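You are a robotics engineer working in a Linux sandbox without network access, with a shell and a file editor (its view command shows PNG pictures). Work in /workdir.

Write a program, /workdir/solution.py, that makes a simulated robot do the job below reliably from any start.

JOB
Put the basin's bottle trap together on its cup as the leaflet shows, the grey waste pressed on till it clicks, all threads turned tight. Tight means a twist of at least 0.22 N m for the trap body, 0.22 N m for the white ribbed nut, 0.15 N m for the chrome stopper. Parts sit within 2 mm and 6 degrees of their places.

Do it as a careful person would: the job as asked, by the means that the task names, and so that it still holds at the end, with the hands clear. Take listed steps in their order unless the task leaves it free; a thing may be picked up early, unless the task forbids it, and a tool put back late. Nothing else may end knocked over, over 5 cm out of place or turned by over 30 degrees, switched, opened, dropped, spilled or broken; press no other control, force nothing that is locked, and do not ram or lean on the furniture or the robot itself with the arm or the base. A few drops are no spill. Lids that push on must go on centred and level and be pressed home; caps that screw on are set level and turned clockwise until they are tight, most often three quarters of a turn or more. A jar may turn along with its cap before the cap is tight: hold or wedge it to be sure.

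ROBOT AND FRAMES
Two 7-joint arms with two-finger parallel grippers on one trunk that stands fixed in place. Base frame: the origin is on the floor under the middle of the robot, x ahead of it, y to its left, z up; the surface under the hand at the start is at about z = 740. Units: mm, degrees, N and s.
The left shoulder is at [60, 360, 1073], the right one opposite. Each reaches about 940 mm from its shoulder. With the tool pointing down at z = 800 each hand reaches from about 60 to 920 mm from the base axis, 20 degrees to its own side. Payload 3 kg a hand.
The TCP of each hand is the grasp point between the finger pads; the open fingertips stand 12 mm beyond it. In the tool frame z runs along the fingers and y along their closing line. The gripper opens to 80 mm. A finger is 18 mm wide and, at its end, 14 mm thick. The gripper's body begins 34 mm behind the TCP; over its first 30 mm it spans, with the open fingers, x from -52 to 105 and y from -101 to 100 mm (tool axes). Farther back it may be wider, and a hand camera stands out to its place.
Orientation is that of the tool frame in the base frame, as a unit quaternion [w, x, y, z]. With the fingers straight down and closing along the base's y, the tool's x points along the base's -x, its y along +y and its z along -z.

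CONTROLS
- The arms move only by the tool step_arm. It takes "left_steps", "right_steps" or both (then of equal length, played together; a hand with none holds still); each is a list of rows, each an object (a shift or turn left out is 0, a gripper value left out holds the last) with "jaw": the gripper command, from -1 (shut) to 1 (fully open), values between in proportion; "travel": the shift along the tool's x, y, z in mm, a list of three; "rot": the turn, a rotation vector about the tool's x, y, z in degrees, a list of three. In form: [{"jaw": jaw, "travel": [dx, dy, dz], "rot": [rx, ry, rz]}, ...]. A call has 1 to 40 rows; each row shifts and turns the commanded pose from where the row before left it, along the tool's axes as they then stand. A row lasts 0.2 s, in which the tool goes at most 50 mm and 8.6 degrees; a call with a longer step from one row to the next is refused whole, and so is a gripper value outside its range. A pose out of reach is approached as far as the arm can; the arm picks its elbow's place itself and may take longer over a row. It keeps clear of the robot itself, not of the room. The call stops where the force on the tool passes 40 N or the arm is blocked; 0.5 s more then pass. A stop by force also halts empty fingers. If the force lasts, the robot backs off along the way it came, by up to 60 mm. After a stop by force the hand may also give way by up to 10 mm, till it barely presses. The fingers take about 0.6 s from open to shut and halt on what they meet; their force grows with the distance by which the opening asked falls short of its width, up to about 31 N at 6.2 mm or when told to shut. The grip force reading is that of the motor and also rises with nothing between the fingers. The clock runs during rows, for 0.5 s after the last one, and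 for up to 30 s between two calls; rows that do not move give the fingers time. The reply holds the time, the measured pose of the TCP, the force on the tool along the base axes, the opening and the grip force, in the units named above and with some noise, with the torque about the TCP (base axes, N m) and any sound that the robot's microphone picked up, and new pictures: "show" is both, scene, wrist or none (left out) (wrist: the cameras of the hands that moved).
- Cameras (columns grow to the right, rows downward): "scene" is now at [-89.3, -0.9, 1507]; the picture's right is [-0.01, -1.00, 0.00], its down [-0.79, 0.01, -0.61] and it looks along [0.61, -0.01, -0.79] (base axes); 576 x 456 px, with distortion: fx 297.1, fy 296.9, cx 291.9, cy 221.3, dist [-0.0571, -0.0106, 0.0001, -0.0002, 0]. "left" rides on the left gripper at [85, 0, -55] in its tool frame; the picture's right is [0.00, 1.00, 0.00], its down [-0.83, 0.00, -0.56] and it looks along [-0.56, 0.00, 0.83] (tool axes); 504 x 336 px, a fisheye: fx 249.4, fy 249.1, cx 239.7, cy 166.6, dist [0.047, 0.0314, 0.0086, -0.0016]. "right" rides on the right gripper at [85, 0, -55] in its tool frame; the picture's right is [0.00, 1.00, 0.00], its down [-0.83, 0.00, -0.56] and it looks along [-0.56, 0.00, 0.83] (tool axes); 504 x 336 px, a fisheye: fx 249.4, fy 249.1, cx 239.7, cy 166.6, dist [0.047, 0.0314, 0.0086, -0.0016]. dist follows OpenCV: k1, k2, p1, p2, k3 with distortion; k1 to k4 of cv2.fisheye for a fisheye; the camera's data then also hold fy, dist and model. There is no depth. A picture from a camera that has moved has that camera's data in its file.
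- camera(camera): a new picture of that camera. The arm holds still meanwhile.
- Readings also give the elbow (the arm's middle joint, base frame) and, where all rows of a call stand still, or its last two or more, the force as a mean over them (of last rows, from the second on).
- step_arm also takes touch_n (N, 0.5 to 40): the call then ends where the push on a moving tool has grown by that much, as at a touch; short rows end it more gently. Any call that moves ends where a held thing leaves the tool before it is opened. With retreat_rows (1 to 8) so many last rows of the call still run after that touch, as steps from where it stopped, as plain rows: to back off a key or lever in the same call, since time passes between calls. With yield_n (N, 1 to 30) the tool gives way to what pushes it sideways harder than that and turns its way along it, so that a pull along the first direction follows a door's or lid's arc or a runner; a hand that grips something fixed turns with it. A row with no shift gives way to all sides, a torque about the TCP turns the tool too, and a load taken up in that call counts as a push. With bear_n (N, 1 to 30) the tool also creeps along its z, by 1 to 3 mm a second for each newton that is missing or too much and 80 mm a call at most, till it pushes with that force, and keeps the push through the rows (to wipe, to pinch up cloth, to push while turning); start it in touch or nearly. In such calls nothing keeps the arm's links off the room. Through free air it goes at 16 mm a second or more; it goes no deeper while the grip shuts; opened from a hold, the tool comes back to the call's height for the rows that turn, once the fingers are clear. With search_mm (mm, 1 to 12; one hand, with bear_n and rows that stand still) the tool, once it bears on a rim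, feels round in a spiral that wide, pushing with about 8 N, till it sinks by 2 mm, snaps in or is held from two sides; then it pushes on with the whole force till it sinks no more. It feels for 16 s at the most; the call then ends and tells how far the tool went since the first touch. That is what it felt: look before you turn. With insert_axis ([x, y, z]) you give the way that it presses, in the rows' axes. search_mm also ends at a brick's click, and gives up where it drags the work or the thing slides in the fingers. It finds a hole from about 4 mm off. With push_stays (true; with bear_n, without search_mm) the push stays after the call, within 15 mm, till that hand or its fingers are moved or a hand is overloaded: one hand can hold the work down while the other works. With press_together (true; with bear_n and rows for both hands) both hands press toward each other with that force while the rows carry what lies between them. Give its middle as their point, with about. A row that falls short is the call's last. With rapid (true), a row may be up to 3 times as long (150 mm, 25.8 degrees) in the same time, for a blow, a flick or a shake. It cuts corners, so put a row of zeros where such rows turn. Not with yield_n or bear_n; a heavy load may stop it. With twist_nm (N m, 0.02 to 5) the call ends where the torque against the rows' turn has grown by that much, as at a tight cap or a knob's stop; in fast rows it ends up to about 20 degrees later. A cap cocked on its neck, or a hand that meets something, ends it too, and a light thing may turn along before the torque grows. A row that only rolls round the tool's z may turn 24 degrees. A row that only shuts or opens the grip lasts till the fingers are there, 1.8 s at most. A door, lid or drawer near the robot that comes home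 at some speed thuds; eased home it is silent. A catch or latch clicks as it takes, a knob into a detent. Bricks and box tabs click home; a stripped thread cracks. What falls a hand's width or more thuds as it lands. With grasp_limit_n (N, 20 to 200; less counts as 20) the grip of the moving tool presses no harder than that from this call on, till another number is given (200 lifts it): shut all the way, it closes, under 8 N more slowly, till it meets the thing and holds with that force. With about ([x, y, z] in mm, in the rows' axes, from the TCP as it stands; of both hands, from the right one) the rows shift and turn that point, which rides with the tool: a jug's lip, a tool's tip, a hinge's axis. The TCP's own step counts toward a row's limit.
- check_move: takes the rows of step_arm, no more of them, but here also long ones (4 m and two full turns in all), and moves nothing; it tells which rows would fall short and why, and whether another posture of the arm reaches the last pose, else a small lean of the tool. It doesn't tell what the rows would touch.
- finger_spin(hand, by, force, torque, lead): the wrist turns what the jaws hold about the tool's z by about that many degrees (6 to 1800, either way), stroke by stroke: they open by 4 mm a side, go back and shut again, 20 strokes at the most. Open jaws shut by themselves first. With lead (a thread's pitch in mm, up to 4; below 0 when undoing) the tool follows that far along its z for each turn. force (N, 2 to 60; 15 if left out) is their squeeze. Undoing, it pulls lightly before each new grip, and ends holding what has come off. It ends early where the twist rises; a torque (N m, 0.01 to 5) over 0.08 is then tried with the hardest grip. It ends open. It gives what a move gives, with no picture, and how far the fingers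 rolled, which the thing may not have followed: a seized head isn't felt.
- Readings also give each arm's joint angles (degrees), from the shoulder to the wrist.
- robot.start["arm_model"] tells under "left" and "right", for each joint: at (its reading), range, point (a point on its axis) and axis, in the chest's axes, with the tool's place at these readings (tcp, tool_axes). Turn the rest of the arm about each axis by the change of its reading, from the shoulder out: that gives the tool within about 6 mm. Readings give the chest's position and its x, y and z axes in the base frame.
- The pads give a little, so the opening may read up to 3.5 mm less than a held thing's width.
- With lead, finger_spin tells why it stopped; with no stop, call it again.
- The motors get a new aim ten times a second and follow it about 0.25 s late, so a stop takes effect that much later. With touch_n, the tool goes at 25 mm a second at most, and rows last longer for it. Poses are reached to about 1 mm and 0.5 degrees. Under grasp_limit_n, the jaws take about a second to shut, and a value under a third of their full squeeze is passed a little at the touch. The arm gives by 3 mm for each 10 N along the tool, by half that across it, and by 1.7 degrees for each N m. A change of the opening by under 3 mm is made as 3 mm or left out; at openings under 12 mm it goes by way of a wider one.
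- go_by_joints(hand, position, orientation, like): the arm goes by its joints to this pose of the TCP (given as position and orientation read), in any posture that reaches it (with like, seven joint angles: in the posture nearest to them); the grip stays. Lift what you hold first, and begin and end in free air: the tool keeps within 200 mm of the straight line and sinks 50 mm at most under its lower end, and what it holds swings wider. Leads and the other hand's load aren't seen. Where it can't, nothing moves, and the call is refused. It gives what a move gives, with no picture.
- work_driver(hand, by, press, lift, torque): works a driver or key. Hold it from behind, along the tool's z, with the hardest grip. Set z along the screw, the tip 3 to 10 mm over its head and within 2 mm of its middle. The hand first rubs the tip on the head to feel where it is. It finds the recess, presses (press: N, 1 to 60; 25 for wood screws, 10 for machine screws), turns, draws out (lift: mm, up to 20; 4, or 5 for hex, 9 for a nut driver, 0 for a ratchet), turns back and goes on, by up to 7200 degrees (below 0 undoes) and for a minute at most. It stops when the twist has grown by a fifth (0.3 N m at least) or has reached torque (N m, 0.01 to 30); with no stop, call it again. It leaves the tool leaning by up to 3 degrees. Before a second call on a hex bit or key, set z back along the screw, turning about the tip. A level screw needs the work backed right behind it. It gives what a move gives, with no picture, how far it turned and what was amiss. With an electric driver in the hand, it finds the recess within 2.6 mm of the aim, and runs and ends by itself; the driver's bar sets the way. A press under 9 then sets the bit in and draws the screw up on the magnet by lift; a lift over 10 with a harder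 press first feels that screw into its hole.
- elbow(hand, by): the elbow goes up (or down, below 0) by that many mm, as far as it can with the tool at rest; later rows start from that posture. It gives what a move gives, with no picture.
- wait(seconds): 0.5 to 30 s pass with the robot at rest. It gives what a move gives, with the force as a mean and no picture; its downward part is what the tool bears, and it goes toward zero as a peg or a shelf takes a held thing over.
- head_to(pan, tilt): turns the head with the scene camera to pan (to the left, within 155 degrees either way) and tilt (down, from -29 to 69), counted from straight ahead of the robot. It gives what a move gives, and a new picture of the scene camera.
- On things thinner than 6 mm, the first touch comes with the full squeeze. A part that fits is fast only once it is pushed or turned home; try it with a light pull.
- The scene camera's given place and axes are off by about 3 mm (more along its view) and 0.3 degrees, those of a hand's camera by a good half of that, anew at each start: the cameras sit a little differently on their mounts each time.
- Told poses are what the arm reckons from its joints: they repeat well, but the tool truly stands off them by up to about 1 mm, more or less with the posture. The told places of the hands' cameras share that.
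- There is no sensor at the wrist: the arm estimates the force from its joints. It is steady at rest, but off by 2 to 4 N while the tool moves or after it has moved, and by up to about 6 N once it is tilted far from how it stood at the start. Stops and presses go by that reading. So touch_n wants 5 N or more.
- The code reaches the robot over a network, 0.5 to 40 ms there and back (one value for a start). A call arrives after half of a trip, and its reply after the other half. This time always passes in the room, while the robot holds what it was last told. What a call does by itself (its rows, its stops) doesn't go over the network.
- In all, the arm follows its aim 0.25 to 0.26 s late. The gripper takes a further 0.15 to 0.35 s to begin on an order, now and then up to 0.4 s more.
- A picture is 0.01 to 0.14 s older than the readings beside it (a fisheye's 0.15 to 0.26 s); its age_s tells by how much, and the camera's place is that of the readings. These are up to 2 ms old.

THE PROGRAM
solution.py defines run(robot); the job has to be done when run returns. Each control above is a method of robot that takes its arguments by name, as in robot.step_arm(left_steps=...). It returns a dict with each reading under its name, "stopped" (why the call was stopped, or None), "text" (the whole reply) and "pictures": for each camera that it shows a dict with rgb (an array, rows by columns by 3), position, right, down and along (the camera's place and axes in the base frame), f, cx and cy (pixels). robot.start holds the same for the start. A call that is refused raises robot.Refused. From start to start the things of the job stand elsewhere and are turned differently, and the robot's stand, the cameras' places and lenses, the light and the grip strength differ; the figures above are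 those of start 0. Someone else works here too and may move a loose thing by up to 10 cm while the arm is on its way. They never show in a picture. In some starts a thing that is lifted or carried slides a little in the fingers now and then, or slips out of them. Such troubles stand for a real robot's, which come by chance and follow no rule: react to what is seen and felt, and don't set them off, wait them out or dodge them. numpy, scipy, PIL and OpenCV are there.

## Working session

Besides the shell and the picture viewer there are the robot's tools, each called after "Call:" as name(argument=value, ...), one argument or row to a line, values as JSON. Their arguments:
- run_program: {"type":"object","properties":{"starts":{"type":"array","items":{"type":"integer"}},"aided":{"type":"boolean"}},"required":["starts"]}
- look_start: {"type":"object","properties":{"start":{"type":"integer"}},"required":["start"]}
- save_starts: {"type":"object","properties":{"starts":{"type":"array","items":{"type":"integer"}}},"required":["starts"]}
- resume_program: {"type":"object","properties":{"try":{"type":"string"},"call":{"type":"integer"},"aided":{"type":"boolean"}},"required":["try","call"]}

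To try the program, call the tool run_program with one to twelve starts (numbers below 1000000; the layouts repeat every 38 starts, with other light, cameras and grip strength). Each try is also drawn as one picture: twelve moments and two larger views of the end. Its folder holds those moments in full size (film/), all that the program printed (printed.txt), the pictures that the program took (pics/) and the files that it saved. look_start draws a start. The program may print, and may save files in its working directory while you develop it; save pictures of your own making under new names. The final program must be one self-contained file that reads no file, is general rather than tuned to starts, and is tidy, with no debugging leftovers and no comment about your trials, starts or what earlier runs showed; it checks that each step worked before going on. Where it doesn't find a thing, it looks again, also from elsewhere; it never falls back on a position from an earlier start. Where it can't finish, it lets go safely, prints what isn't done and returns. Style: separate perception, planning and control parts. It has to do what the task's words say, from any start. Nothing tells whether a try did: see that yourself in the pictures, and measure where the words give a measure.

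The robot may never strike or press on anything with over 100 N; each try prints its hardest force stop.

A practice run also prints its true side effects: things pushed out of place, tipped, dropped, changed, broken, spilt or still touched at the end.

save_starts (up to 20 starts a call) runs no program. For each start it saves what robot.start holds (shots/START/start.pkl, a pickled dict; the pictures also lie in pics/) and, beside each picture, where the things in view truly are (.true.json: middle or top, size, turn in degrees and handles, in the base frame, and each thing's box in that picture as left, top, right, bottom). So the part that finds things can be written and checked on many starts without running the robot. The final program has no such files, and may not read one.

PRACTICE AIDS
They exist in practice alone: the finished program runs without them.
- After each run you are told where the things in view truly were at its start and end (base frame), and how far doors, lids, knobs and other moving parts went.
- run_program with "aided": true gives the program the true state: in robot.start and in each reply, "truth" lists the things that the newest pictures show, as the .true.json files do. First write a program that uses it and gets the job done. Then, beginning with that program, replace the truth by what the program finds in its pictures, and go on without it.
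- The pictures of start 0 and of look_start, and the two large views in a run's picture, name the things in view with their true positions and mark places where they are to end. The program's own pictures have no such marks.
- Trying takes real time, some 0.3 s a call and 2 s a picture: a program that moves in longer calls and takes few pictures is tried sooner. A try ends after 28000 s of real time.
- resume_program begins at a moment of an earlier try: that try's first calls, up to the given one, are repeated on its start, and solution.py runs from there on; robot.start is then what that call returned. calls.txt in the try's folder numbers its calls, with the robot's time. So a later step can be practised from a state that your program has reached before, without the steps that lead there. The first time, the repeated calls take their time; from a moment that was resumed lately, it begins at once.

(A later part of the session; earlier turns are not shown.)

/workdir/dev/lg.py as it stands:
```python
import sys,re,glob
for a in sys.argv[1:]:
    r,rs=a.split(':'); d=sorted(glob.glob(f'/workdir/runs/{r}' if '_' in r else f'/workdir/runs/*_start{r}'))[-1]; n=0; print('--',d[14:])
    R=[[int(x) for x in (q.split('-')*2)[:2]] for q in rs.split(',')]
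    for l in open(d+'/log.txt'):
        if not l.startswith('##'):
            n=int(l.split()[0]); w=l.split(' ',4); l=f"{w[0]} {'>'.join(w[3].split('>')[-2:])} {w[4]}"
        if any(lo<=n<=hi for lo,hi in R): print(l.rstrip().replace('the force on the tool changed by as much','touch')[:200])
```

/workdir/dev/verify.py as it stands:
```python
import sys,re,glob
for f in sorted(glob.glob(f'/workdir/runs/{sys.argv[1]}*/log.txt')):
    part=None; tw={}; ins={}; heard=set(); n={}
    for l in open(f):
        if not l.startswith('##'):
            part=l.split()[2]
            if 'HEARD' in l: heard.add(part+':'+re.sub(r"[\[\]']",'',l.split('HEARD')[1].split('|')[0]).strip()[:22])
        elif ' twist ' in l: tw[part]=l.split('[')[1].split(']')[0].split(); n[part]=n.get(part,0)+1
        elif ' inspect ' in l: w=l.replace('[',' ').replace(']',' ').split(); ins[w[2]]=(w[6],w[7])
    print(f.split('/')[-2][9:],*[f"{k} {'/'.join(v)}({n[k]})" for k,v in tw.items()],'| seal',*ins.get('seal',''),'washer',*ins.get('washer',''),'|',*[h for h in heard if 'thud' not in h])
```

```bash
cd /workdir && export OMP_NUM_THREADS=1 OPENBLAS_NUM_THREADS=1 && python dev/verify.py 064 2>&1 | tail -80; wc -l src/*.py solution.py
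```

```text
124 body 0.92/0.81(3) nut 0.59/0.57(4) stopper 0.58/0.3(4) | seal 0.5 0.0 washer 0.2 0.0 | waste:snap
125 body 0.81/0.68(3) nut 0.73/0.74(5) stopper 0.42/0.49(7) | seal -0.4 0.0 washer -0.1 0.0 | waste:snap
126 body 0.7/0.61(2) nut 0.59/0.57(4) stopper 0.44/0.37(3) | seal 0.2 0.0 washer 0.6 0.0 | waste:snap
127 body 0.67/0.65(2) nut 0.61/0.9(4) stopper 0.43/0.62(7) | seal 0.3 0.0 washer 1. 0.0 | waste:snap
128 body 0.83/0.78(3) nut 0.64/0.75(13) stopper 0.42/0.5(4) | seal -1. 0.4 washer -0.9 0.0 | waste:snap
129 body 0.58/0.63(2) nut 0.77/0.72(9) stopper 0.37/0.36(2) | seal 0.6 0.0 washer 0.4 0.0 | waste:snap
130 body 0.7/0.7(3) nut 0.58/0.68(7) stopper 0.37/0.31(5) | seal 0.1 0.0 washer 0.9 0.0 | waste:snap
131 body 0.79/0.52(4) nut 0.49/0.54(8) stopper 0.49/0.35(4) | seal 1.3 0.0 washer -0.8 0.0 | waste:snap
132 body 0.7/1.(3) nut 0.8/0.72(4) stopper 0.51/0.45(7) | seal -0.4 0.0 washer -0.4 0.0 | waste:snap
133 body 0.82/0.65(5) nut 0.6/0.72(4) stopper 0.37/0.38(7) | seal 0.3 0.0 washer 0.5 0.0 | waste:snap
134 body 0.57/0.65(2) nut 0.59/0.67(13) stopper 0.31/0.51(4) | seal 0.1 0.0 washer 0.7 0.0 | waste:snap
135 body 0.59/0.66(2) nut 0.52/0.51(4) stopper 0.49/0.3(5) | seal 0.2 0.3 washer -0.3 0.0 | waste:snap
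   415 src/a_geometry.py
   251 src/b_perception.py
   253 src/b_search.py
   111 src/b_tracking.py
   249 src/c_planning.py
   368 src/c_plans.py
   299 src/d_control.py
   563 src/e_job.py
  2605 solution.py
  5114 total
```

```bash
cd /workdir && cat dev/build.sh dev/verify.py dev/lq.sh dev/resume.sh; ls runs | tail -20; diff -r src dev/src_064 && echo same
```

```text
#!/bin/sh
# no arguments: the final program (diagnostic prints left out); else with the given harness files
cd /workdir
if [ $# = 0 ]; then cat src/[a-z]_*.py | grep -v "^ *print('   " > solution.py; else cat src/[a-z]_*.py "$@" > solution.py; fi
import sys,re,glob
for f in sorted(glob.glob(f'/workdir/runs/{sys.argv[1]}*/log.txt')):
    part=None; tw={}; ins={}; heard=set(); n={}
    for l in open(f):
        if not l.startswith('##'):
            part=l.split()[2]
            if 'HEARD' in l: heard.add(part+':'+re.sub(r"[\[\]']",'',l.split('HEARD')[1].split('|')[0]).strip()[:22])
        elif ' twist ' in l: tw[part]=l.split('[')[1].split(']')[0].split(); n[part]=n.get(part,0)+1
        elif ' inspect ' in l: w=l.replace('[',' ').replace(']',' ').split(); ins[w[2]]=(w[6],w[7])
    print(f.split('/')[-2][9:],*[f"{k} {'/'.join(v)}({n[k]})" for k,v in tw.items()],'| seal',*ins.get('seal',''),'washer',*ins.get('washer',''),'|',*[h for h in heard if 'thud' not in h])
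#!/bin/sh
# compact log: lq.sh START:a-b
python /workdir/dev/lg.py "$@" | grep -v "take_posture\|swing>move\|set_gap\|align>move\|BEGIN" | sed 's/ Tz[^ ]*//; s/ q[0-9]*\/[-0-9]*//; s/z\[750, 802\] t0 y[-0-9]*//; s/  */ /g; s/While fitting the//; s/the held thing left the tool; the comman/LEFT/' | cut -c1-150
#!/bin/sh
# usage: resume.sh runs/NNN_startS CALL [extra.py]   (state = latest BEGIN at or before CALL)
cd /workdir; python - "$1" "$2" > /tmp/state.py <<'P'
import pickle,sys
A=pickle.load(open(sys.argv[1]+'/states.pkl','rb')); n=int(sys.argv[2]); S=A[max(k for k in A if k<=n)]; S['n']=n; print('\nSTATE=',repr(pickle.dumps(S)))
print({k:v['part'] for k,v in A.items()},file=sys.stderr)
P
sh dev/build.sh dev/dbg.py /tmp/state.py $3
061_start120
061_start121
061_start122
061_start123
063_start112
063_start114
063_start120
063_start121
064_start124
064_start125
064_start126
064_start127
064_start128
064_start129
064_start130
064_start131
064_start132
064_start133
064_start134
064_start135
same
```

```bash
cd /workdir && for s in 124 133 131; do echo == $s; grep -n -i "force\|40 N" runs/064_start$s/log.txt | grep -v "^[0-9]*:##" | cut -c1-260 | head -8; done; for s in 124 125 126 127 128 129 130 131 132 133 134 135; do echo == $s; grep "^##    \(hold\|spin\)" runs/064_start$s/log.txt | cut -c1-160 | head -6; done
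```

```text
== 124
44:41 86s cup set_down>press>feel l [543.1 47.2 787.0] F[1.2 0.4 -0.4] Tz0.24 g53.2/35 q121/-55 STOP the force on the tool changed by as much
80:70 130s seal put_on>lower>press>feel l [566.6 53.2 814.5] F[-0.7 -0.8 -0.1] Tz0.46 g4.9/22 q118/-44 STOP the force on the tool changed by as much
98:83 151s seal seat>press_down>press>feel l [543.6 45.2 814.8] F[-0.4 -1.3 2.9] Tz0.22 g36.9/0 q121/-52 STOP the force on the tool changed by as much
117:98 176s seal seat>press_down>press>feel l [544.8 44.7 803.7] F[0.9 -0.3 2.2] Tz0.08 g47.1/0 q120/-82 STOP the force on the tool changed by as much
154:128 266s body fetch>set_down>press>feel r [514.1 271.8 780.2] F[-0.1 -1.6 2.1] Tz0.16 g40.7/35 q58/-174 STOP the force on the tool changed by as much
185:156 354s body fetch>set_down>press>feel l [578.5 319.6 828.3] F[0.1 0.0 0.4] Tz0.28 g40.3/35 q93/-182 STOP the force on the tool changed by as much
240:202 464s body put_on>lower>press>feel l [545.8 44.4 874.1] F[0.4 -0.1 -0.6] Tz0.07 g40.3/35 q121/82 STOP the force on the tool changed by as much
340:282 602s body tighten>press>feel r [546.1 47.0 867.7] F[0.1 -1.1 1.1] Tz0.18 g41.0/35 q108/-76 STOP the force on the tool changed by as much
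== 133
42:39 84s cup set_down>press>feel r [558.5 -117.8 780.6] F[0.9 -1.2 0.6] Tz0.16 g52.7/31 q125/-64 STOP the force on the tool passed its limit a
90:80 143s seal put_on>lower>press>feel r [535.7 -108.0 814.5] F[-0.1 -1.8 1.0] Tz0.09 g5.0/19 q129/-42 STOP the force on the tool changed by as much
110:95 167s seal seat>press_down>press>feel r [559.9 -116.5 814.4] F[0.7 -1.6 3.7] Tz0.06 g37.0/0 q126/-80 STOP the force on the tool changed by as much
127:108 192s seal seat>press_down>press>feel r [560.1 -116.5 803.3] F[-1.3 -2.1 4.4] Tz0.13 g47.0/0 q125/13 STOP the force on the tool changed by as much
162:136 279s body fetch>set_down>press>feel r [594.0 -221.2 830.2] F[0.4 -2.6 2.0] Tz-0.03 g40.0/31 q88/-173 STOP the force on the tool changed by as much
215:180 388s body put_on>lower>press>feel l [559.9 -117.1 874.2] F[-0.3 -0.2 1.3] Tz0.19 g40.4/31 q92/86 STOP the force on the tool changed by as much
299:246 502s body tighten>press>feel l [560.9 -118.5 868.0] F[0.5 0.9 1.8] Tz0.11 g40.2/29 q93/-25 STOP the force on the tool changed by as much
355:293 590s pipe put_on>lower>press>feel r [561.3 -119.3 913.4] F[0.3 -0.1 2.2] Tz0.13 g32.0/31 q126/-43 STOP the force on the tool changed by as much
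== 131
44:41 88s cup set_down>press>feel l [581.4 -127.8 780.8] F[-0.6 0.6 1.2] Tz0.14 g54.0/32 q84/-36 STOP the force on the tool changed by as much
84:74 140s seal put_on>lower>press>feel l [605.2 -125.1 815.1] F[-0.3 0.5 -0.2] Tz0.16 g4.8/20 q79/-33 STOP the force on the tool changed by as much
102:87 163s seal seat>press_down>press>feel l [581.3 -129.5 815.1] F[-0.6 0.6 3.4] Tz-0.02 g37.0/0 q85/11 STOP the force on the tool changed by as much
117:98 185s seal seat>press_down>press>feel l [582.6 -130.3 804.3] F[-0.9 1.6 2.7] Tz0.1 g46.6/0 q84/14 STOP the force on the tool changed by as much
131:108 206s seal seat>press_down>press>feel l [583.6 -131.7 804.1] F[-0.7 1.7 2.5] Tz0.03 g46.6/0 q84/18 STOP the force on the tool changed by as much
145:118 226s seal seat>press_down>press>feel l [584.5 -132.7 804.4] F[-1.2 1.3 2.0] Tz0.13 g47.0/0 q83/-25 STOP the force on the tool changed by as much
176:143 293s body fetch>set_down>press>feel l [687.5 74.5 775.2] F[-1.3 -1.0 1.2] Tz0.08 g40.7/32 q85/-31 STOP the force on the tool changed by as much
201:166 343s body fetch>set_down>press>feel l [667.8 123.7 828.2] F[-0.1 2.4 2.0] Tz0.44 g40.3/32 q65/-143 STOP the force on the tool changed by as much
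== 124
##    spin 120 37
##    hold -49 37 2.4 [-1.  3. 63.] [ 0.36 -0.93 -0.06]
##    spin 60 0
##    hold 6 0 0.1 [-1. -3. 71.] [0.31 0.95 0.  ]
##    hold 9 0 0.0 [ -1.  -3. 167.] [ 0.36  0.93 -0.12]
== 125
##    spin 120 37
##    hold -39 37 0.0 [-1.  3. 63.] [ 0.41 -0.91 -0.06]
##    spin 165 0
##    hold -52 0 0.1 [-2.  3. 71.] [ 0.54 -0.84 -0.  ]
##    hold -36 0 0.0 [ -1.   3. 167.] [ 0.31 -0.94 -0.12]
== 126
##    spin 60 37
##    hold -99 37 0.6 [-3. -1. 63.] [ 0.98  0.21 -0.06]
##    spin 165 0
##    hold 66 0 0.5 [-3. -1. 71.] [ 0.95  0.31 -0.  ]
##    hold 9 0 0.0 [ -0.  -3. 167.] [ 0.16  0.98 -0.12]
== 127
##    hold 6 37 0.5 [-1. -3. 63.] [ 0.21  0.98 -0.06]
##    hold -23 0 0.7 [ 1.  3. 71.] [-0.31 -0.95  0.  ]
##    hold -86 0 0.5 [ -2.   2. 167.] [ 0.62 -0.77 -0.12]
== 128
##    spin 135 37
##    hold -68 37 0.2 [-2.  2. 63.] [ 0.63 -0.78 -0.06]
##    hold 70 0 1.0 [-3. -1. 71.] [ 0.95  0.31 -0.  ]
##    hold 21 0 0.0 [ -1.  -3. 167.] [ 0.5   0.86 -0.12]
== 129
##    hold -36 37 1.5 [ 0. -3. 63.] [-0.1   0.99 -0.06]
##    hold 5 0 0.1 [ 2.  2. 71.] [-0.67 -0.74 -0.  ]
##    hold -22 0 0.0 [ -0.  -3. 167.] [ 0.16  0.98 -0.12]
== 130
##    hold -9 37 0.1 [ 0. -3. 63.] [-0.1   0.99 -0.06]
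##    hold -37 0 0.1 [ 0.  3. 71.] [-0.1  -0.99 -0.  ]
##    hold -68 0 0.0 [ -1.   3. 167.] [ 0.5  -0.86 -0.12]
== 131
##    hold -9 37 0.9 [ 1.  3. 63.] [-0.5  -0.86 -0.06]
##    hold 9 0 0.1 [-1. -3. 71.] [0.45 0.89 0.  ]
##    hold 4 0 0.0 [ -1.  -3. 167.] [ 0.4   0.91 -0.12]
== 132
##    spin 60 37
##    hold 37 37 2.6 [-2. -2. 63.] [ 0.67  0.74 -0.06]
##    spin 195 0
##    hold -115 0 1.0 [-3.  1. 71.] [ 0.98 -0.21  0.  ]
##    hold 8 0 0.0 [ -1.  -3. 167.] [ 0.31  0.94 -0.12]
== 133
##    hold -41 45 4.4 [ 1. -3. 71.] [-0.21  0.98 -0.06]
##    spin 240 0
##    hold -113 0 0.5 [-3.  1. 71.] [ 0.98 -0.21  0.  ]
##    hold -54 0 0.0 [ -0.   3. 167.] [ 0.16 -0.98 -0.12]
== 134
##    spin 60 37
##    hold -100 37 0.1 [-3. -0. 63.] [ 0.99  0.16 -0.06]
##    hold 6 0 0.1 [-1. -3. 71.] [ 0.21  0.98 -0.  ]
##    hold -36 0 0.0 [ -0.   3. 167.] [ 0.16 -0.98 -0.12]
== 135
##    hold 5 37 0.1 [-1. -3. 63.] [ 0.26  0.96 -0.06]
##    hold -20 0 0.1 [ 0.  3. 71.] [-0.1  -0.99  0.  ]
##    hold -50 0 0.0 [ -1.   3. 167.] [ 0.4  -0.91 -0.12]
```

```bash
cd /workdir && cat src/e_job.py
```

```text
# ======================================================================
# The job
# ======================================================================

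ATTEMPTS = 12
FINGERTIP = 12.0          # beyond the TCP
HOVER = 18.0              # how high over the trap a part is held before it is put on


class Lookout:
    """Keeps the world up to date by looking."""

    def __init__(self, rig):
        self.rig, self.world = rig, rig.world
        self.false_leads = []     # places where a missing part seemed to be from afar, but was not

    def read_room(self):
        world = self.world
        views = [View(self.rig.robot.start['pictures']['scene'])]
        world.board = find_board(views)
        world.wall = find_wall(views, world.board)
        for hand in self.rig.hands:
            hand.park()
        views = [self.rig.look_ahead()]
        world.board = find_board(views)
        world.wall, world.leaflet = find_wall(views, world.board), find_leaflet(views, world.board)
        views = self.overviews(world.board @ shift(35), (95, 270))
        world.board = find_board(views, world.board)
        self.search(views, list(PARTS), world.board @ shift(40), (224, 450))
        world.rails = [Thing(RAILS, shift(*world.things[name].middle[:2], BOARD_Z))
                       for name in ON_RAILS if name in world.things]

    def overviews(self, frame, half):
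        """Pictures from above of an area of the table."""
        grid = plan_grid(frame, half, 185).swapaxes(0, 1)
        grid[1::2] = grid[1::2, ::-1].copy()
        ahead, views = heading_of(self.world.board[:3, 0]), []
        for target in grid.reshape(-1, 3):
            try:
                views.append(self.rig.look_at(target, 300, elevations=(78, 68), headings=(ahead, ahead + 180)))
            except Refusal:
                continue
        return views

    def search(self, views, names, frame, half):
        found = find_parts(views, self.world, names, frame, half, self.false_leads[-3:]) if views else {}
        self.world.things.update({name: thing for name, (_, thing) in found.items()})

    def close_views(self, target, distance, elevations):
        """Pictures of a place from two sides; none if the hands can't get there."""
        try:
            return self.rig.look_round(target, distance, elevations)
        except Refusal:
            return []

    def study(self, name):
        """Looks closely at where a part is thought to be. Gives the views; none if it is not about there."""
        middle, elevations = self.world.things[name].middle, (75, 60, 48)
        views = (self.close_views(middle, 150 + SHAPES[name].reach, elevations)
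                 or self.close_views(middle, 240, (*elevations, 38)))
        score, thing = study_part(views, self.world, name, middle)
        if SEEN < score < SURE:
            distance = norm(views[0].eye - middle)
            with contextlib.suppress(Refusal):
                views += [self.rig.look_at(thing.middle, distance, elevations=elevations, unlike=views)]
            score, thing = study_part(views, self.world, name, thing.middle)
        misgrips = sum(norm(tool[:3, 3] - middle) < 50 for tool in self.world.misgrips)
        if score < min(SEEN + 0.05 * (1 + misgrips), CLEAR):
            return []
        self.world.things[name] = with_handy_top(thing) if name == 'pipe' else thing
        return views

    def locate(self, name):
        """Finds exactly how a part lies, searching ever more widely if need be. Gives the close views of it."""
        world = self.world
        for area in ('spot', 'near', 'table'):
            if area == 'near' and name in world.things:
                frame = placed(world.board, world.things[name].middle)
                self.search(self.close_views(frame[:3, 3], 300, (78, 65)), [name], frame, (140, 140))
            elif area == 'table':
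                frame, loose = world.board @ shift(60), list(PARTS)[list(PARTS).index(name):]
                self.search(self.overviews(frame, (185, 462)), loose, frame, (290, 580))
            if name in world.things and (views := self.study(name)):
                self.false_leads.clear()
                return views
        if name in world.things:
            self.false_leads.append(world.things.pop(name).middle)
        raise Trouble(f'the {PARTS[name].title} is nowhere to be seen')

    def locate_trap(self, name):
        """Finds where the trap stands and how it is turned, with that part on it or not. Gives the views of it."""
        trap, below = self.world.things['cup'], built(name, False)
        shapes = [below, below.topped(SHAPES[name], PARTS[name].lands), built(name)]
        for radius, distance in ((14, 150), (112, 250), (14, 150)):
            height = trap.shape.height
            views = self.rig.look_round(trap.middle + height / 5 * Z, distance + height / 3, (45, 55))
            score, pose = find_trap(views, shapes, trap.pose, radius)
            if score > (CLEAR if radius < 20 else SEEN):
                trap.pose = pose
                if radius < 20:
                    return views
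        raise Trouble('the trap is not standing where it can be seen')

    def inspect(self, name):
        """The pose in which a part sits on the trap, in the trap's frame; None if it is not on it."""
        part, trap = PARTS[name], self.world.things['cup']
        views = self.locate_trap(name)
        trap.shape = built(name, False)
        score, pose = (find_ring_on_trap(views, self.world.board, trap, name) if part.ring
                       else find_on_trap(views, trap, name))
        print('   inspect', name, round(score, 2), (pose[:3, 3] - part.seat * Z).round(1), tilt_of(pose).round(1))
        if score < CLEAR:
            return None
        trap.shape = trap.shape.topped(SHAPES[name], pose[2, 3] if pose[2, 3] > part.seat + 2 else part.seat)
        self.world.things.pop(name, None)
        return pose


class Fitter:
    """Puts the trap together, part by part."""

    def __init__(self, rig):
        self.rig, self.world, self.lookout = rig, rig.world, Lookout(rig)
        self.done = []
        self.aim_off = np.zeros(3)    # along the tool's axes, learnt from where a ring has caught on the rim

    @property
    def trap(self):
        return self.world.things['cup']

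    # Picking up and setting down

    def choose_grip(self, name):
        """The hand and the Plan for gripping a loose part, and the Part that tells how it is then handled."""
        def planner(hand):
            return first_in_reach(self.world, hand, plans(self.world, hand, name))

        for plans, part in ((foot_plans, by_foot(name)), (pick_plans, PARTS[name]), (pinch_plans, by_girth(name))):
            with contextlib.suppress(Refusal):
                return *self.rig.choose('grip it', planner), part
        raise Refusal(f'neither hand can grip the {part.title}')

    def pick(self, name):
        """Grips a loose part and lifts it. Gives the hand that holds it."""
        world, views = self.world, self.lookout.locate(name)
        hand, plan, part = self.choose_grip(name)
        hand.set_gap(part.opening)
        hand.travel(plan.tool @ shift(z=-STAND_OFF), plan.joints)
        world.misgrips.append(plan.tool)      # until it has worked
        thing, view = world.things[name], hand.look()
        pose = fit(thing.shape, thing.pose, views + [view], (2, 2, 0.3, 0, 0, 0))
        if fitness(thing.shape, pose, [view]) < 0.5 * fitness(thing.shape, pose, views):
            raise Trouble(f'the {part.title} no longer lies as it did')
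        grip = inverse(thing.pose) @ plan.tool
        hand.move(pose @ grip @ shift(z=-35))
        hand.feel(pose @ grip, stride=3.0)
        if norm((pose @ grip - hand.pose)[:3, 3]) > 4:
            raise Trouble(f'the fingers met something on the way to the {part.title}')
        hand.grip(part)
        world.misgrips.pop()
        x, _, z = (inverse(hand.pose) @ pose @ grip)[:3, 3]
        hand.load = Thing(world.things.pop(name).shape, shift(x, 0, z) @ inverse(grip))
        self.check_load(hand, name, hand.look(hand.rows_through(plan_lift(world, hand), 12.0)))
        return hand

    def check_load(self, hand, name, view):
        """Makes sure that the part is still held, and notes how it sits in the fingers."""
        if not hand.holding:
            raise Trouble(f'the {PARTS[name].title} slipped out of the fingers')
        if not hand.gripped.soft:
            hand.load = find_load(view, name, hand.load)

    def set_down(self, hand, name, to_work=False):
        """Rests the held part on the board: where it can be gripped better, or where the trap is to be built."""
        world, pickers = self.world, () if to_work else self.able_hands(name)
        spots = plan_work_spots(world, self.rig.hands) if to_work else plan_spare_spots(world, hand, pickers)
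        if not (plan := plan_set_down(world, hand, name, *spots, pickers)):
            raise Trouble(f'there is no room to set the {PARTS[name].title} down')
        hand.travel(moved(plan.tool, STAND_OFF * Z), plan.joints)
        hand.rise(20 - STAND_OFF, 12.0)
        hand.press(30, 9.0)
        world.things[name] = Thing(hand.load.shape, hand.pose @ hand.load.pose)
        hand.let_go()
        hand.go(hand.rows_to(hand.commanded @ shift(z=-STAND_OFF), 15.0))

    def hand_over(self, giver, name):
        """Passes a part that is held by its foot to the other hand, which takes it by its top. Gives that hand."""
        taker, part = self.rig.other(giver), PARTS[name]
        if not (plans := plan_hand_over(self.world, giver, taker, name)):
            raise Trouble(f'there is no room to turn the {part.title} over')
        give, take = plans
        giver.travel(give.tool, give.joints)
        taker.set_gap(part.opening)
        taker.travel(take.tool @ shift(z=-STAND_OFF), take.joints)
        grip = inverse(give.tool @ giver.load.pose) @ take.tool
        self.check_load(giver, name, giver.look())
        if taker.feel(placed(take.tool, (giver.pose @ giver.load.pose @ grip)[:3, 3]), 10.0, 3.0):
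            raise Trouble(f'the fingers met something on the way to the {part.title}')
        taker.grip(part)
        taker.load = Thing(giver.load.shape, inverse(grip))
        giver.let_go()
        giver.move(giver.commanded @ shift(z=-STAND_OFF), 10.0)
        giver.park()
        self.world.idle_arm = giver.bulk()
        self.check_load(taker, name, taker.look())
        return taker

    def able_hands(self, name):
        """The hands that can bring that part over the trap where it now stands."""
        hands, world, grip = self.rig.hands, self.world.but_with(name, None), shift(z=PARTS[name].grip) @ TOOL_DOWN
        return [hand for hand in hands
                if self.done and plan_over(world, hand, self.trap.shape.height + HOVER, grip, aside=AIM_ASIDE)] or hands

    def fetch(self, name):
        """Gives a hand that holds the part straight from above, after as many new grips as that takes."""
        for _ in range(5):
            hand = self.pick(name)
            if lean_of(hand.load.pose) > 160 and not PARTS[name].ring:
                hand = self.hand_over(hand, name)
            elif hand not in self.able_hands(name):
                hand.setbacks += 3
            elif hand.gripped is PARTS[name] and lean_of(hand.load.pose) < 5:
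                return hand
            self.set_down(hand, name)
        raise Trouble(f'the {PARTS[name].title} cannot be gripped straight')

    # Putting parts on

    def take_aim(self, hand, name):
        """Brings the held part over the trap, after a look at both from next to there."""
        trap = self.trap
        for _ in range(2):
            plan = plan_over(self.world, hand, trap.shape.height + HOVER, inverse(hand.load.pose),
                             WOUND_UP if PARTS[name].pitch else MIDWAY, aside=AIM_ASIDE)
            if plan is None:
                raise Trouble(f'the {hand.side} hand cannot get over the trap')
            hand.travel(plan.tool @ shift(-AIM_ASIDE), plan.joints)
            view = hand.look()
            self.check_load(hand, name, view)
            score, pose = find_top([view], trap, [Thing(hand.load.shape, view.tool @ hand.load.pose)])
            if score > CLEAR:
                trap.pose = pose
                return hand.move(plan.tool)
            self.lookout.locate_trap(name)
        raise Trouble('the top of the trap cannot be made out')

    def bring_over(self, hand, height, within=0.2):
        """Holds the part level, with its foot over the middle of the trap at that height."""
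        goal = placed(levelled(hand.commanded @ hand.load.pose), self.trap.pose[:3, 3] + height * Z)
        hand.align(goal @ inverse(hand.load.pose) @ shift(*self.aim_off), within)

    def height_of_load(self, hand):
        return (hand.pose @ hand.load.pose - self.trap.pose)[2, 3]

    def lower(self, hand, name):
        """Lowers the held part onto the trap as far as it goes easily; tells whether it got past the trap's rim."""
        part = PARTS[name]
        if part.soft:
            self.bring_over(hand, part.meets + 4, within=2)
            hand.load = find_load(hand.look([{}] * 3), name, hand.load)
        self.bring_over(hand, part.meets + 2.5)
        hand.press(self.height_of_load(hand) - part.lands, 9.0)
        print('   landed', name, round(self.height_of_load(hand) - part.lands, 1), (hand.pose @ hand.load.pose - self.trap.pose)[:2, 3].round(1))
        if part.aside:
            slant = find_ring_slant(hand.look(), hand.load, self.trap)
            if norm(slant) > 3:
                self.aim_off -= 0.5 * slant / norm(slant)
            return norm(slant) <= 3
        past_rim = max(part.meets - 5, part.lands + 2.4)
        if self.height_of_load(hand) > past_rim:
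            self.check_load(hand, name, hand.look())
        return self.height_of_load(hand) <= past_rim

    def put_on(self, hand, name):
        """Leaves the held part on the trap, started in its thread or its fit."""
        part, self.rig.sounds = PARTS[name], ''
        for _ in range(1 if part.ring else 3):
            self.take_aim(hand, name)
            if self.lower(hand, name):
                break
            hand.rise(self.trap.shape.height + HOVER - self.height_of_load(hand), 4.0)
        else:
            raise Trouble(f'the {part.title} caught on the rim')
        if part.pitch:
            self.stroke(hand, part, min(STROKE, hand.reserve - RUN_OUT), 2.5)
        elif name in ('waste', 'gasket'):
            hand.press(part.lands - part.seat + 3, 18.0)
            print('   pushed', name, round(self.height_of_load(hand) - part.seat, 1))
        self.trap.shape = self.trap.shape.topped(SHAPES[name], self.height_of_load(hand))
        hand.let_go()
        hand.rise(STAND_OFF)

    def come_over(self, height, gap, burdens=(0, 0), **wishes):
        """Gives an empty hand that stands centred over the trap, with its fingertips at that height."""
        hand, plan = self.rig.choose('get over the trap', lambda hand: plan_over(
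            self.world, hand, height + FINGERTIP + 15, TOOL_DOWN, **wishes), burdens)
        hand.set_gap(gap)
        hand.travel(plan.tool, plan.joints)
        hand.align(moved(plan.tool, -15 * Z), within=0.5)
        return hand

    def press_down(self, name, pose, heading):
        """Presses a part down with the fingertips, on the two sides that lie along that heading.

        A ring that still stands over the rim is only pressed flush with it, which keeps it from tipping.
        """
        part = PARTS[name]
        gap, face = part.press
        top = carry(pose, SHAPES[name].hull)[:, 2].max()
        if part.ring and top > part.meets + 1.5:
            gap -= 10
        above = max(self.trap.shape.height, top) + 3
        hand = self.come_over(above, gap, headings=(heading - 90, heading + 90))
        start = hand.commanded
        hand.press(above - part.seat - face, 32.0)
        print('   press', name, gap, round(hand.pose[2, 3] - BOARD_Z - FINGERTIP - face - part.seat, 1))
        hand.move(moved(start, 10 * Z))

    def take_off(self, name, pose):
        """Takes a ring that hangs askew on the trap by its crest, a soft one by its sides, and lays it on the board."""
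        part, shape, heading = PARTS[name], SHAPES[name], heading_of(pose[:3, 2])
        downhill, to_foot = self.trap.pose @ turn(Z, heading), shift(part.aside, 0, -shape.height / 2)
        crest = (placed(downhill @ turn(Y, tilt_of(pose)), (self.trap.pose @ pose)[:3, 3]) @ inverse(to_foot))[:3, 3]
        headings = heading + np.array([0, 180] if part.soft else [-90, 90])
        hand = self.come_over(self.trap.shape.height + 15, part.opening, headings=headings)
        hand.move(placed(hand.commanded, [*crest[:2], hand.commanded[2, 3]]), 6.0)
        hand.feel(placed(hand.commanded, crest + (FINGERTIP - 5) * Z))
        hand.grip(part)
        squared = downhill @ turn(Y, 90 * (tilt_of(pose) > 45))       # the pads turn it level or upright
        hand.load = Thing(shape, inverse(hand.pose) @ placed(squared, crest) @ to_foot)
        loose, clear = moved(hand.commanded, np.outer((25, STAND_OFF), Z))
        hand.play(hand.rows_to(loose, 3.0))       # this may stop where the ring comes free and goes limp
        hand.move(loose, 4.0)
        if has_risen(hand.look(), Thing(built(name, False), self.trap.pose), 25, hand.load):
            hand.press(30, 9.0)
            hand.let_go()
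            return hand.move(clear)
        hand.move(clear, 4.0)
        if not hand.holding:
            raise Trouble(f'the {part.title} slipped out of the fingers')
        self.set_down(hand, name)

    def seat(self, name, pose):
        """Presses a part until it is seen to be home, or on its thread. Gives its pose there."""
        part = PARTS[name]
        for presses in range(7):
            if pose is None:
                raise Trouble(f'the {part.title} is not on the trap')
            level, height = tilt_of(pose) < 4.5, pose[2, 3]
            silent = name == 'waste' and not any(sound in self.rig.sounds for sound in ('snap', 'click'))
            if level and (height < part.lands + 2 if part.pitch else presses > 2 * silent and height < part.seat + 1.5):
                return pose
            hanging = part.ring and carry(pose, SHAPES[name].hull)[:, 2].max() > part.meets + 4
            stubborn = presses > (2 if norm(pose[:2, 3]) > 2 else 5)
            if hanging and (stubborn or tilt_of(pose) > 19) or tilt_of(pose) > 45:
                self.take_off(name, pose)
                break
            self.press_down(name, pose, heading_of(pose[:3, 2]) if tilt_of(pose) > 2 else 70 * presses)
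            pose = self.lookout.inspect(name)
        raise Trouble(f'the {part.title} does not go home')

    # Threads

    def stroke(self, hand, part, degrees, give):
        """Turns the gripped part clockwise, leaning on it till the arm gives by so much, to keep the cup still."""
        hand.go([{'travel': [0, 0, give + part.pitch * degrees / 360]}, *hand.roll(degrees), {'travel': [0, 0, -give]}])

    def come_round(self, name, height, **wishes):
        """Gives a hand with its open fingers round a part that sits at that height on the trap."""
        part, trap = PARTS[name], self.trap
        hand = self.come_over(trap.shape.height + 4, part.opening, **wishes)
        if hand.feel(moved(hand.commanded, (BOARD_Z + height + part.grip - hand.pose[2, 3]) * Z), 10.0, 3.0):
            raise Trouble(f'the fingers met something on the way to the {part.title}')
        return hand

    def leave_trap(self, hand):
        if hand.gripped:
            hand.let_go()
        self.trap.pose = placed(self.trap.pose, [*hand.pose[:2, 3], BOARD_Z])
        hand.rise(STAND_OFF)

    def screw_down(self, name, height):
        """Runs a part down its thread, stroke by stroke, with the trap standing free."""
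        part = PARTS[name]
        lead = part.pitch * STROKE / 360
        hand, due = self.come_round(name, height, reserve=WOUND_UP - 90), height
        while True:
            score, pose = find_between_fingers(hand.look(), name, height)
            if score < SEEN:
                raise Trouble(f'the {part.title} is not between the fingers')
            height = pose[2, 3] - BOARD_Z
            print('   stroke', (pose - hand.pose)[:2, 3].round(1), round(height - part.seat, 1), round(due - part.seat, 1), round(score, 2))
            if due < part.seat - (1.2 if height < part.seat + 1.2 else 8):
                break
            upright = levelled(hand.commanded @ TOOL_DOWN) @ TOOL_DOWN
            hand.go(hand.rows_to(placed(upright, pose[:3, 3] + part.grip * Z), 10.0) + hand.roll(-90))
            hand.grip(part)
            behind = height - max(due, part.seat)
            self.stroke(hand, part, STROKE, np.clip(3 * behind, 2.5, 8))
            hand.let_go()
            hand.go(hand.roll(90 - STROKE))
            due, height = due - lead, max(height - lead, part.seat)
        self.leave_trap(hand)

    def find_hold(self, name):
        """Gives a hand that stands round the part and a Hold for the other, turning or sliding the trap if need be."""
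        part, world, hands = PARTS[name], self.world, self.rig.hands
        for attempt in range(6):
            pose, may_spin = self.seat(name, self.lookout.inspect(name)), attempt in (0, 1, 4)
            burdens = [hold_cost(world, holder, name, may_spin) for holder in hands[::-1]]
            hand = self.come_round(name, pose[2, 3], burdens=burdens)
            hold = plan_hold(world, hand, self.rig.other(hand), name, may_spin)
            if hold and not hold.spin:
                return hand, hold
            spin = hold.spin if hold else 80
            print('   spin', spin, hold and hold.lift)
            hand.go(hand.roll(min(hand.reserve - RUN_OUT - spin, 0)))
            hand.grip(part)
            if attempt and not hold:
                hand.move(moved(hand.commanded, plan_slide(world, hands)), 8.0)
            hand.go(hand.roll(spin))
            self.leave_trap(hand)
        raise Trouble('there is no room to hold the trap')

    def tighten(self, name):
        """Turns a part tight with one hand while the other holds the trap from the side."""
        hand, hold = self.find_hold(name)
        part, holder, plan, lift = PARTS[name], self.rig.other(hand), hold.plan, hold.lift
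        print('   hold', round(hold.roll), lift, round(plan.cost, 1), (plan.tool[:3, 3] - self.trap.pose[:3, 3]).round(), plan.tool[:3, 2].round(2))
        hand.go(hand.roll(hold.roll))
        hand.grip(part)
        stand_off = plan.tool @ shift(z=-HOLDER_STAND_OFF)
        holder.travel(stand_off, plan.joints)
        hand.rise(lift, 10.0)
        holder.move(plan.tool @ shift(z=-50))
        if holder.feel(plan.tool, 10.0, 4.0):
            raise Trouble('the holding hand met something on its way')
        holder.set_gap(0)
        self.twist(hand, holder, part)
        holder.set_gap(80)
        holder.move(stand_off)
        if lift:
            hand.rise(8 - lift, 10.0)
            hand.press(12, 8.0)
        self.leave_trap(hand)
        holder.park()

    def twist(self, hand, holder, part):
        """Turns the gripped part in small steps until the hands feel well over the twist that it must have."""
        def felt():
            return np.array([hand.reading('ft_torque')[2], -holder.reading('ft_torque')[2]])

        for _ in range(10):
            hand.go([{}] * 3)
            idle, twists = felt(), [0.0]
            for _ in range(TIGHTENING_TURN // 3):
                hand.go(hand.roll(3, stride=1) + [{}] * 3)
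                twists.append(np.mean(felt() - idle))
                print('   twist', (felt() - idle).round(2))
                if min(twists[-2:]) > 2.1 * part.tight:
                    return
            if np.median(twists) > 1.6 * part.tight:      # the pads slide on it: it turns no more
                return
            hand.let_go()
            hand.go(hand.roll(-TIGHTENING_TURN))
            hand.grip(part)
        raise Trouble(f'the {part.title} does not get tight')

    # The whole

    def may_be_on_trap(self, name):
        thing = self.world.things.get(name)
        return thing is None or norm((thing.middle - self.trap.middle)[:2]) < 65

    def fit_part(self, name):
        """Takes a part to its place, from wherever it is."""
        if name == 'cup':
            self.set_down(self.fetch(name), name, to_work=True)
            self.trap.pose = shift(*self.trap.pose[:2, 3], BOARD_Z)
            self.lookout.locate_trap(name)
            return
        if not self.may_be_on_trap(name) or (pose := self.lookout.inspect(name)) is None:
            self.put_on(self.fetch(name), name)
            pose = self.lookout.inspect(name)
        pose = self.seat(name, pose)
        if PARTS[name].pitch:
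            self.screw_down(name, pose[2, 3])
            self.tighten(name)
            if self.seat(name, self.lookout.inspect(name))[2, 3] > PARTS[name].seat + 1.5:
                raise Trouble(f'the {PARTS[name].title} is tight before it is home')

    def free_hand(self, hand, name):
        """After a mishap: leaves a hand empty and clear, with what it held resting on the trap or the board."""
        pose = hand.pose @ (hand.load.pose if hand.load else np.eye(4))
        offset = (pose - self.trap.pose)[:3, 3] if self.done else np.full(3, np.inf)
        at_trap = norm(offset[:2]) < 12 and offset[2] < PARTS[name].meets - 5
        sideways = lean_of(hand.pose) > 65
        if hand.load and hand.holding and not at_trap:
            hand.rise(min(max(1040 - hand.pose[2, 3], 0), STAND_OFF), 6.0)
            return self.set_down(hand, name)
        if hand.load and not at_trap:
            self.world.things[name] = Thing(hand.load.shape, shift(*pose[:2, 3], BOARD_Z))
        elif hand.holding and lean_of(hand.pose) < 10:
            hand.press(150, 12.0)
        if hand.gripped:
            hand.let_go()
        elif sideways:
            hand.set_gap(80)
        if hand.pose[2, 3] < 1020 and (sideways or room_of(self.world.distance, hand.pose, hand.balls()) < 22):
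            hand.feel(hand.commanded @ shift(z=-HOLDER_STAND_OFF if sideways else -STAND_OFF), 15.0, 5.0)

    def free_hands(self, name):
        for hand in sorted(self.rig.hands, key=lambda hand: (bool(hand.load), -lean_of(hand.pose))):
            if hand.load or not hand.parked:
                self.world.idle_arm = self.rig.other(hand).bulk()
                self.free_hand(hand, name)

    def finish_part(self, name):
        """Fits a part, trying anew after each mishap."""
        self.aim_off, self.world.misgrips = np.zeros(3), []
        for attempt in range(ATTEMPTS):
            for hand in self.rig.hands:
                hand.setbacks = hand.setbacks + (not hand.parked) if attempt else 0
            try:
                if attempt:
                    self.free_hands(name)
                return self.fit_part(name)
            except Trouble as trouble:
                print(f'While fitting the {PARTS[name].title}: {trouble}.')
        self.free_hands(name)
        raise Trouble(f'the {PARTS[name].title} could not be fitted')

    def work(self):
        self.lookout.read_room()
        for name in PARTS:
            self.finish_part(name)
            self.done.append(name)

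    def withdraw(self):
        """Takes the hands clear of the work; what one of them still holds is first lowered until it rests."""
        for hand in self.rig.hands:
            try:
                if hand.holding:
                    hand.press(hand.pose[2, 3] - TABLE_Z, 25.0)
                if hand.gripped:
                    hand.let_go()
                hand.park()
            except Trouble as trouble:
                print(f'While withdrawing: {trouble}.')


def run(robot):
    fitter = Fitter(Rig(robot))
    try:
        fitter.work()
        print('The trap is put together.')
    except Trouble as trouble:
        missing = ', '.join(part.title for name, part in PARTS.items() if name not in fitter.done)
        print(f'Stopped, because {trouble}. Not fitted: {missing}.')
    finally:
        fitter.withdraw()
```

```bash
cd /workdir && grep -l "passed its limit" runs/06[0-4]*/log.txt; grep "passed its limit" runs/06[0-4]*/log.txt | cut -c1-200; sh dev/lq.sh 064_start131:690-760 | tail -50
```

```text
runs/064_start124/log.txt
runs/064_start133/log.txt
runs/064_start124/log.txt:605 1183s gasket seat>press_down>press>feel r [552.7 54.2 952.6] F[-0.6 -0.2 3.0] Tz0.05 g32.7/0 q104/-107 STOP the force on the tool passed its limit a
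runs/064_start133/log.txt:39 84s cup set_down>press>feel r [558.5 -117.8 780.6] F[0.9 -1.2 0.6] Tz0.16 g52.7/31 q125/-64 STOP the force on the tool passed its limit a
## press strainer 24 1.3
701 press_down>move l [593.6 -135.2 978.8] F[-0.8 0.4 0.3] g24.1/0
703 look_at>look l [546.1 -108.2 1018.6] F[-0.6 -0.9 0.1] g24.1/0
705 look_at>look l [620.3 -87.8 1018.4] F[-0.1 0.5 0.2] g24.1/0
## find_trap 0.51 at[ 593.5 -135.6] d[ 0.1 -0.6] yaw 39
## inspect strainer 0.7 [0.2 1. 1.7] 0.3
708 come_over>align l [593.8 -135.3 969.8] F[-0.3 -0.1 0.7] g24.1/0
## aligned 0 [0.25 0.32] [0. 0.]
709 press>feel l [594.9 -135.8 957.3] F[0.5 -0.4 2.8] g24.1/0 STOP touch
## press strainer 24 1.3
710 press_down>move l [594.1 -135.3 978.8] F[-0.8 0.3 -0.1] g24.1/0
712 look_at>look l [620.4 -88.4 1018.8] F[-1.5 0.9 -0.1] g24.1/0
714 look_at>look l [545.8 -108.8 1018.6] F[-0.4 -0.2 0.1] g24.1/0
## find_trap 0.52 at[ 593.7 -136.1] d[ 0.2 -0.4] yaw 39
## inspect strainer 0.71 [0.2 0.6 1.5] 0.2
717 come_over>align l [593.5 -136.0 970.4] F[-0.2 1.5 0.9] g24.1/0
## aligned 0 [-0.21 0.05] [0. 0.]
718 press>feel l [594.8 -136.4 957.2] F[-0.1 -0.2 3.6] g24.1/0 STOP touch
## press strainer 24 1.2
719 press_down>move l [593.5 -135.6 979.5] F[-1.3 0.3 0.2] g24.1/0
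721 look_at>look l [566.0 -89.0 1018.3] F[-0.3 0.7 0.2] g24.1/0
723 look_at>look l [546.6 -163.6 1018.2] F[0.6 -0.2 0.3] g24.1/0
## find_trap 0.56 at[ 594.5 -135.7] d[0.8 0.3] yaw 36
## inspect strainer 0.73 [-0.5 0.6 1.6] 0.2
726 come_over>align l [594.5 -135.5 969.7] F[-0.5 -0.1 0.9] g24.1/0
## aligned 0 [-0.03 0.22] [0. 0.]
727 press>feel l [595.9 -136.2 957.3] F[-1.0 0.7 2.8] g24.1/0 STOP touch
## press strainer 24 1.3
728 press_down>move l [594.7 -135.2 979.1] F[-0.1 0.6 -0.4] g24.1/0
730 look_at>look l [621.8 -88.5 1018.5] F[-0.8 1.5 0.3] g24.1/0
732 look_at>look l [547.5 -108.8 1018.3] F[-0.1 0.6 -0.4] g24.1/0
## find_trap 0.53 at[ 594.9 -136.6] d[ 0.4 -0.9] yaw 42
## inspect strainer 0.71 [0.3 0.7 1.6] 0.3
##  chrome strainer: the chrome strainer does not go home.
737 look_at>look r [546.4 -164.5 1018.4] F[0.9 1.5 -0.5] g79.5/0
739 look_at>look r [622.8 -185.9 1018.2] F[1.8 1.3 0.0] g79.5/0
## find_trap 0.58 at[ 593.6 -136.1] d[-1.3 0.5] yaw 45
## inspect strainer 0.71 [ 0.5 0.4 -0.6] 0.0
743 come_over>align r [593.6 -136.6 970.6] F[1.4 1.0 -0.5] g23.7/0
## aligned 0 [ 0.02 -0.46] [0. 0.]
744 press>feel r [595.1 -136.0 955.9] F[1.8 0.0 0.6] g23.7/1 STOP touch
## press strainer 24 -0.1
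745 press_down>move r [593.5 -136.3 978.6] F[1.6 -0.5 -2.0] g23.7/0
747 look_at>look r [621.8 -185.0 1018.1] F[0.4 0.8 -0.7] g23.7/0
749 look_at>look r [642.3 -108.5 1018.2] F[0.0 -0.8 -1.6] g23.7/0
## find_trap 0.55 at[ 594.6 -135.2] d[1. 0.9] yaw 42
## inspect strainer 0.68 [-0.1 0.4 -0.4] 0.1
752 look_at>look r [474.7 -239.1 844.4] F[1.4 -0.9 -1.0] g23.7/0
754 look_at>look r [456.2 -256.3 844.7] F[0.5 0.1 -0.7] g23.7/0
## study_part 0.54 at[ 457. -238.8 752. ] tilt 0
```

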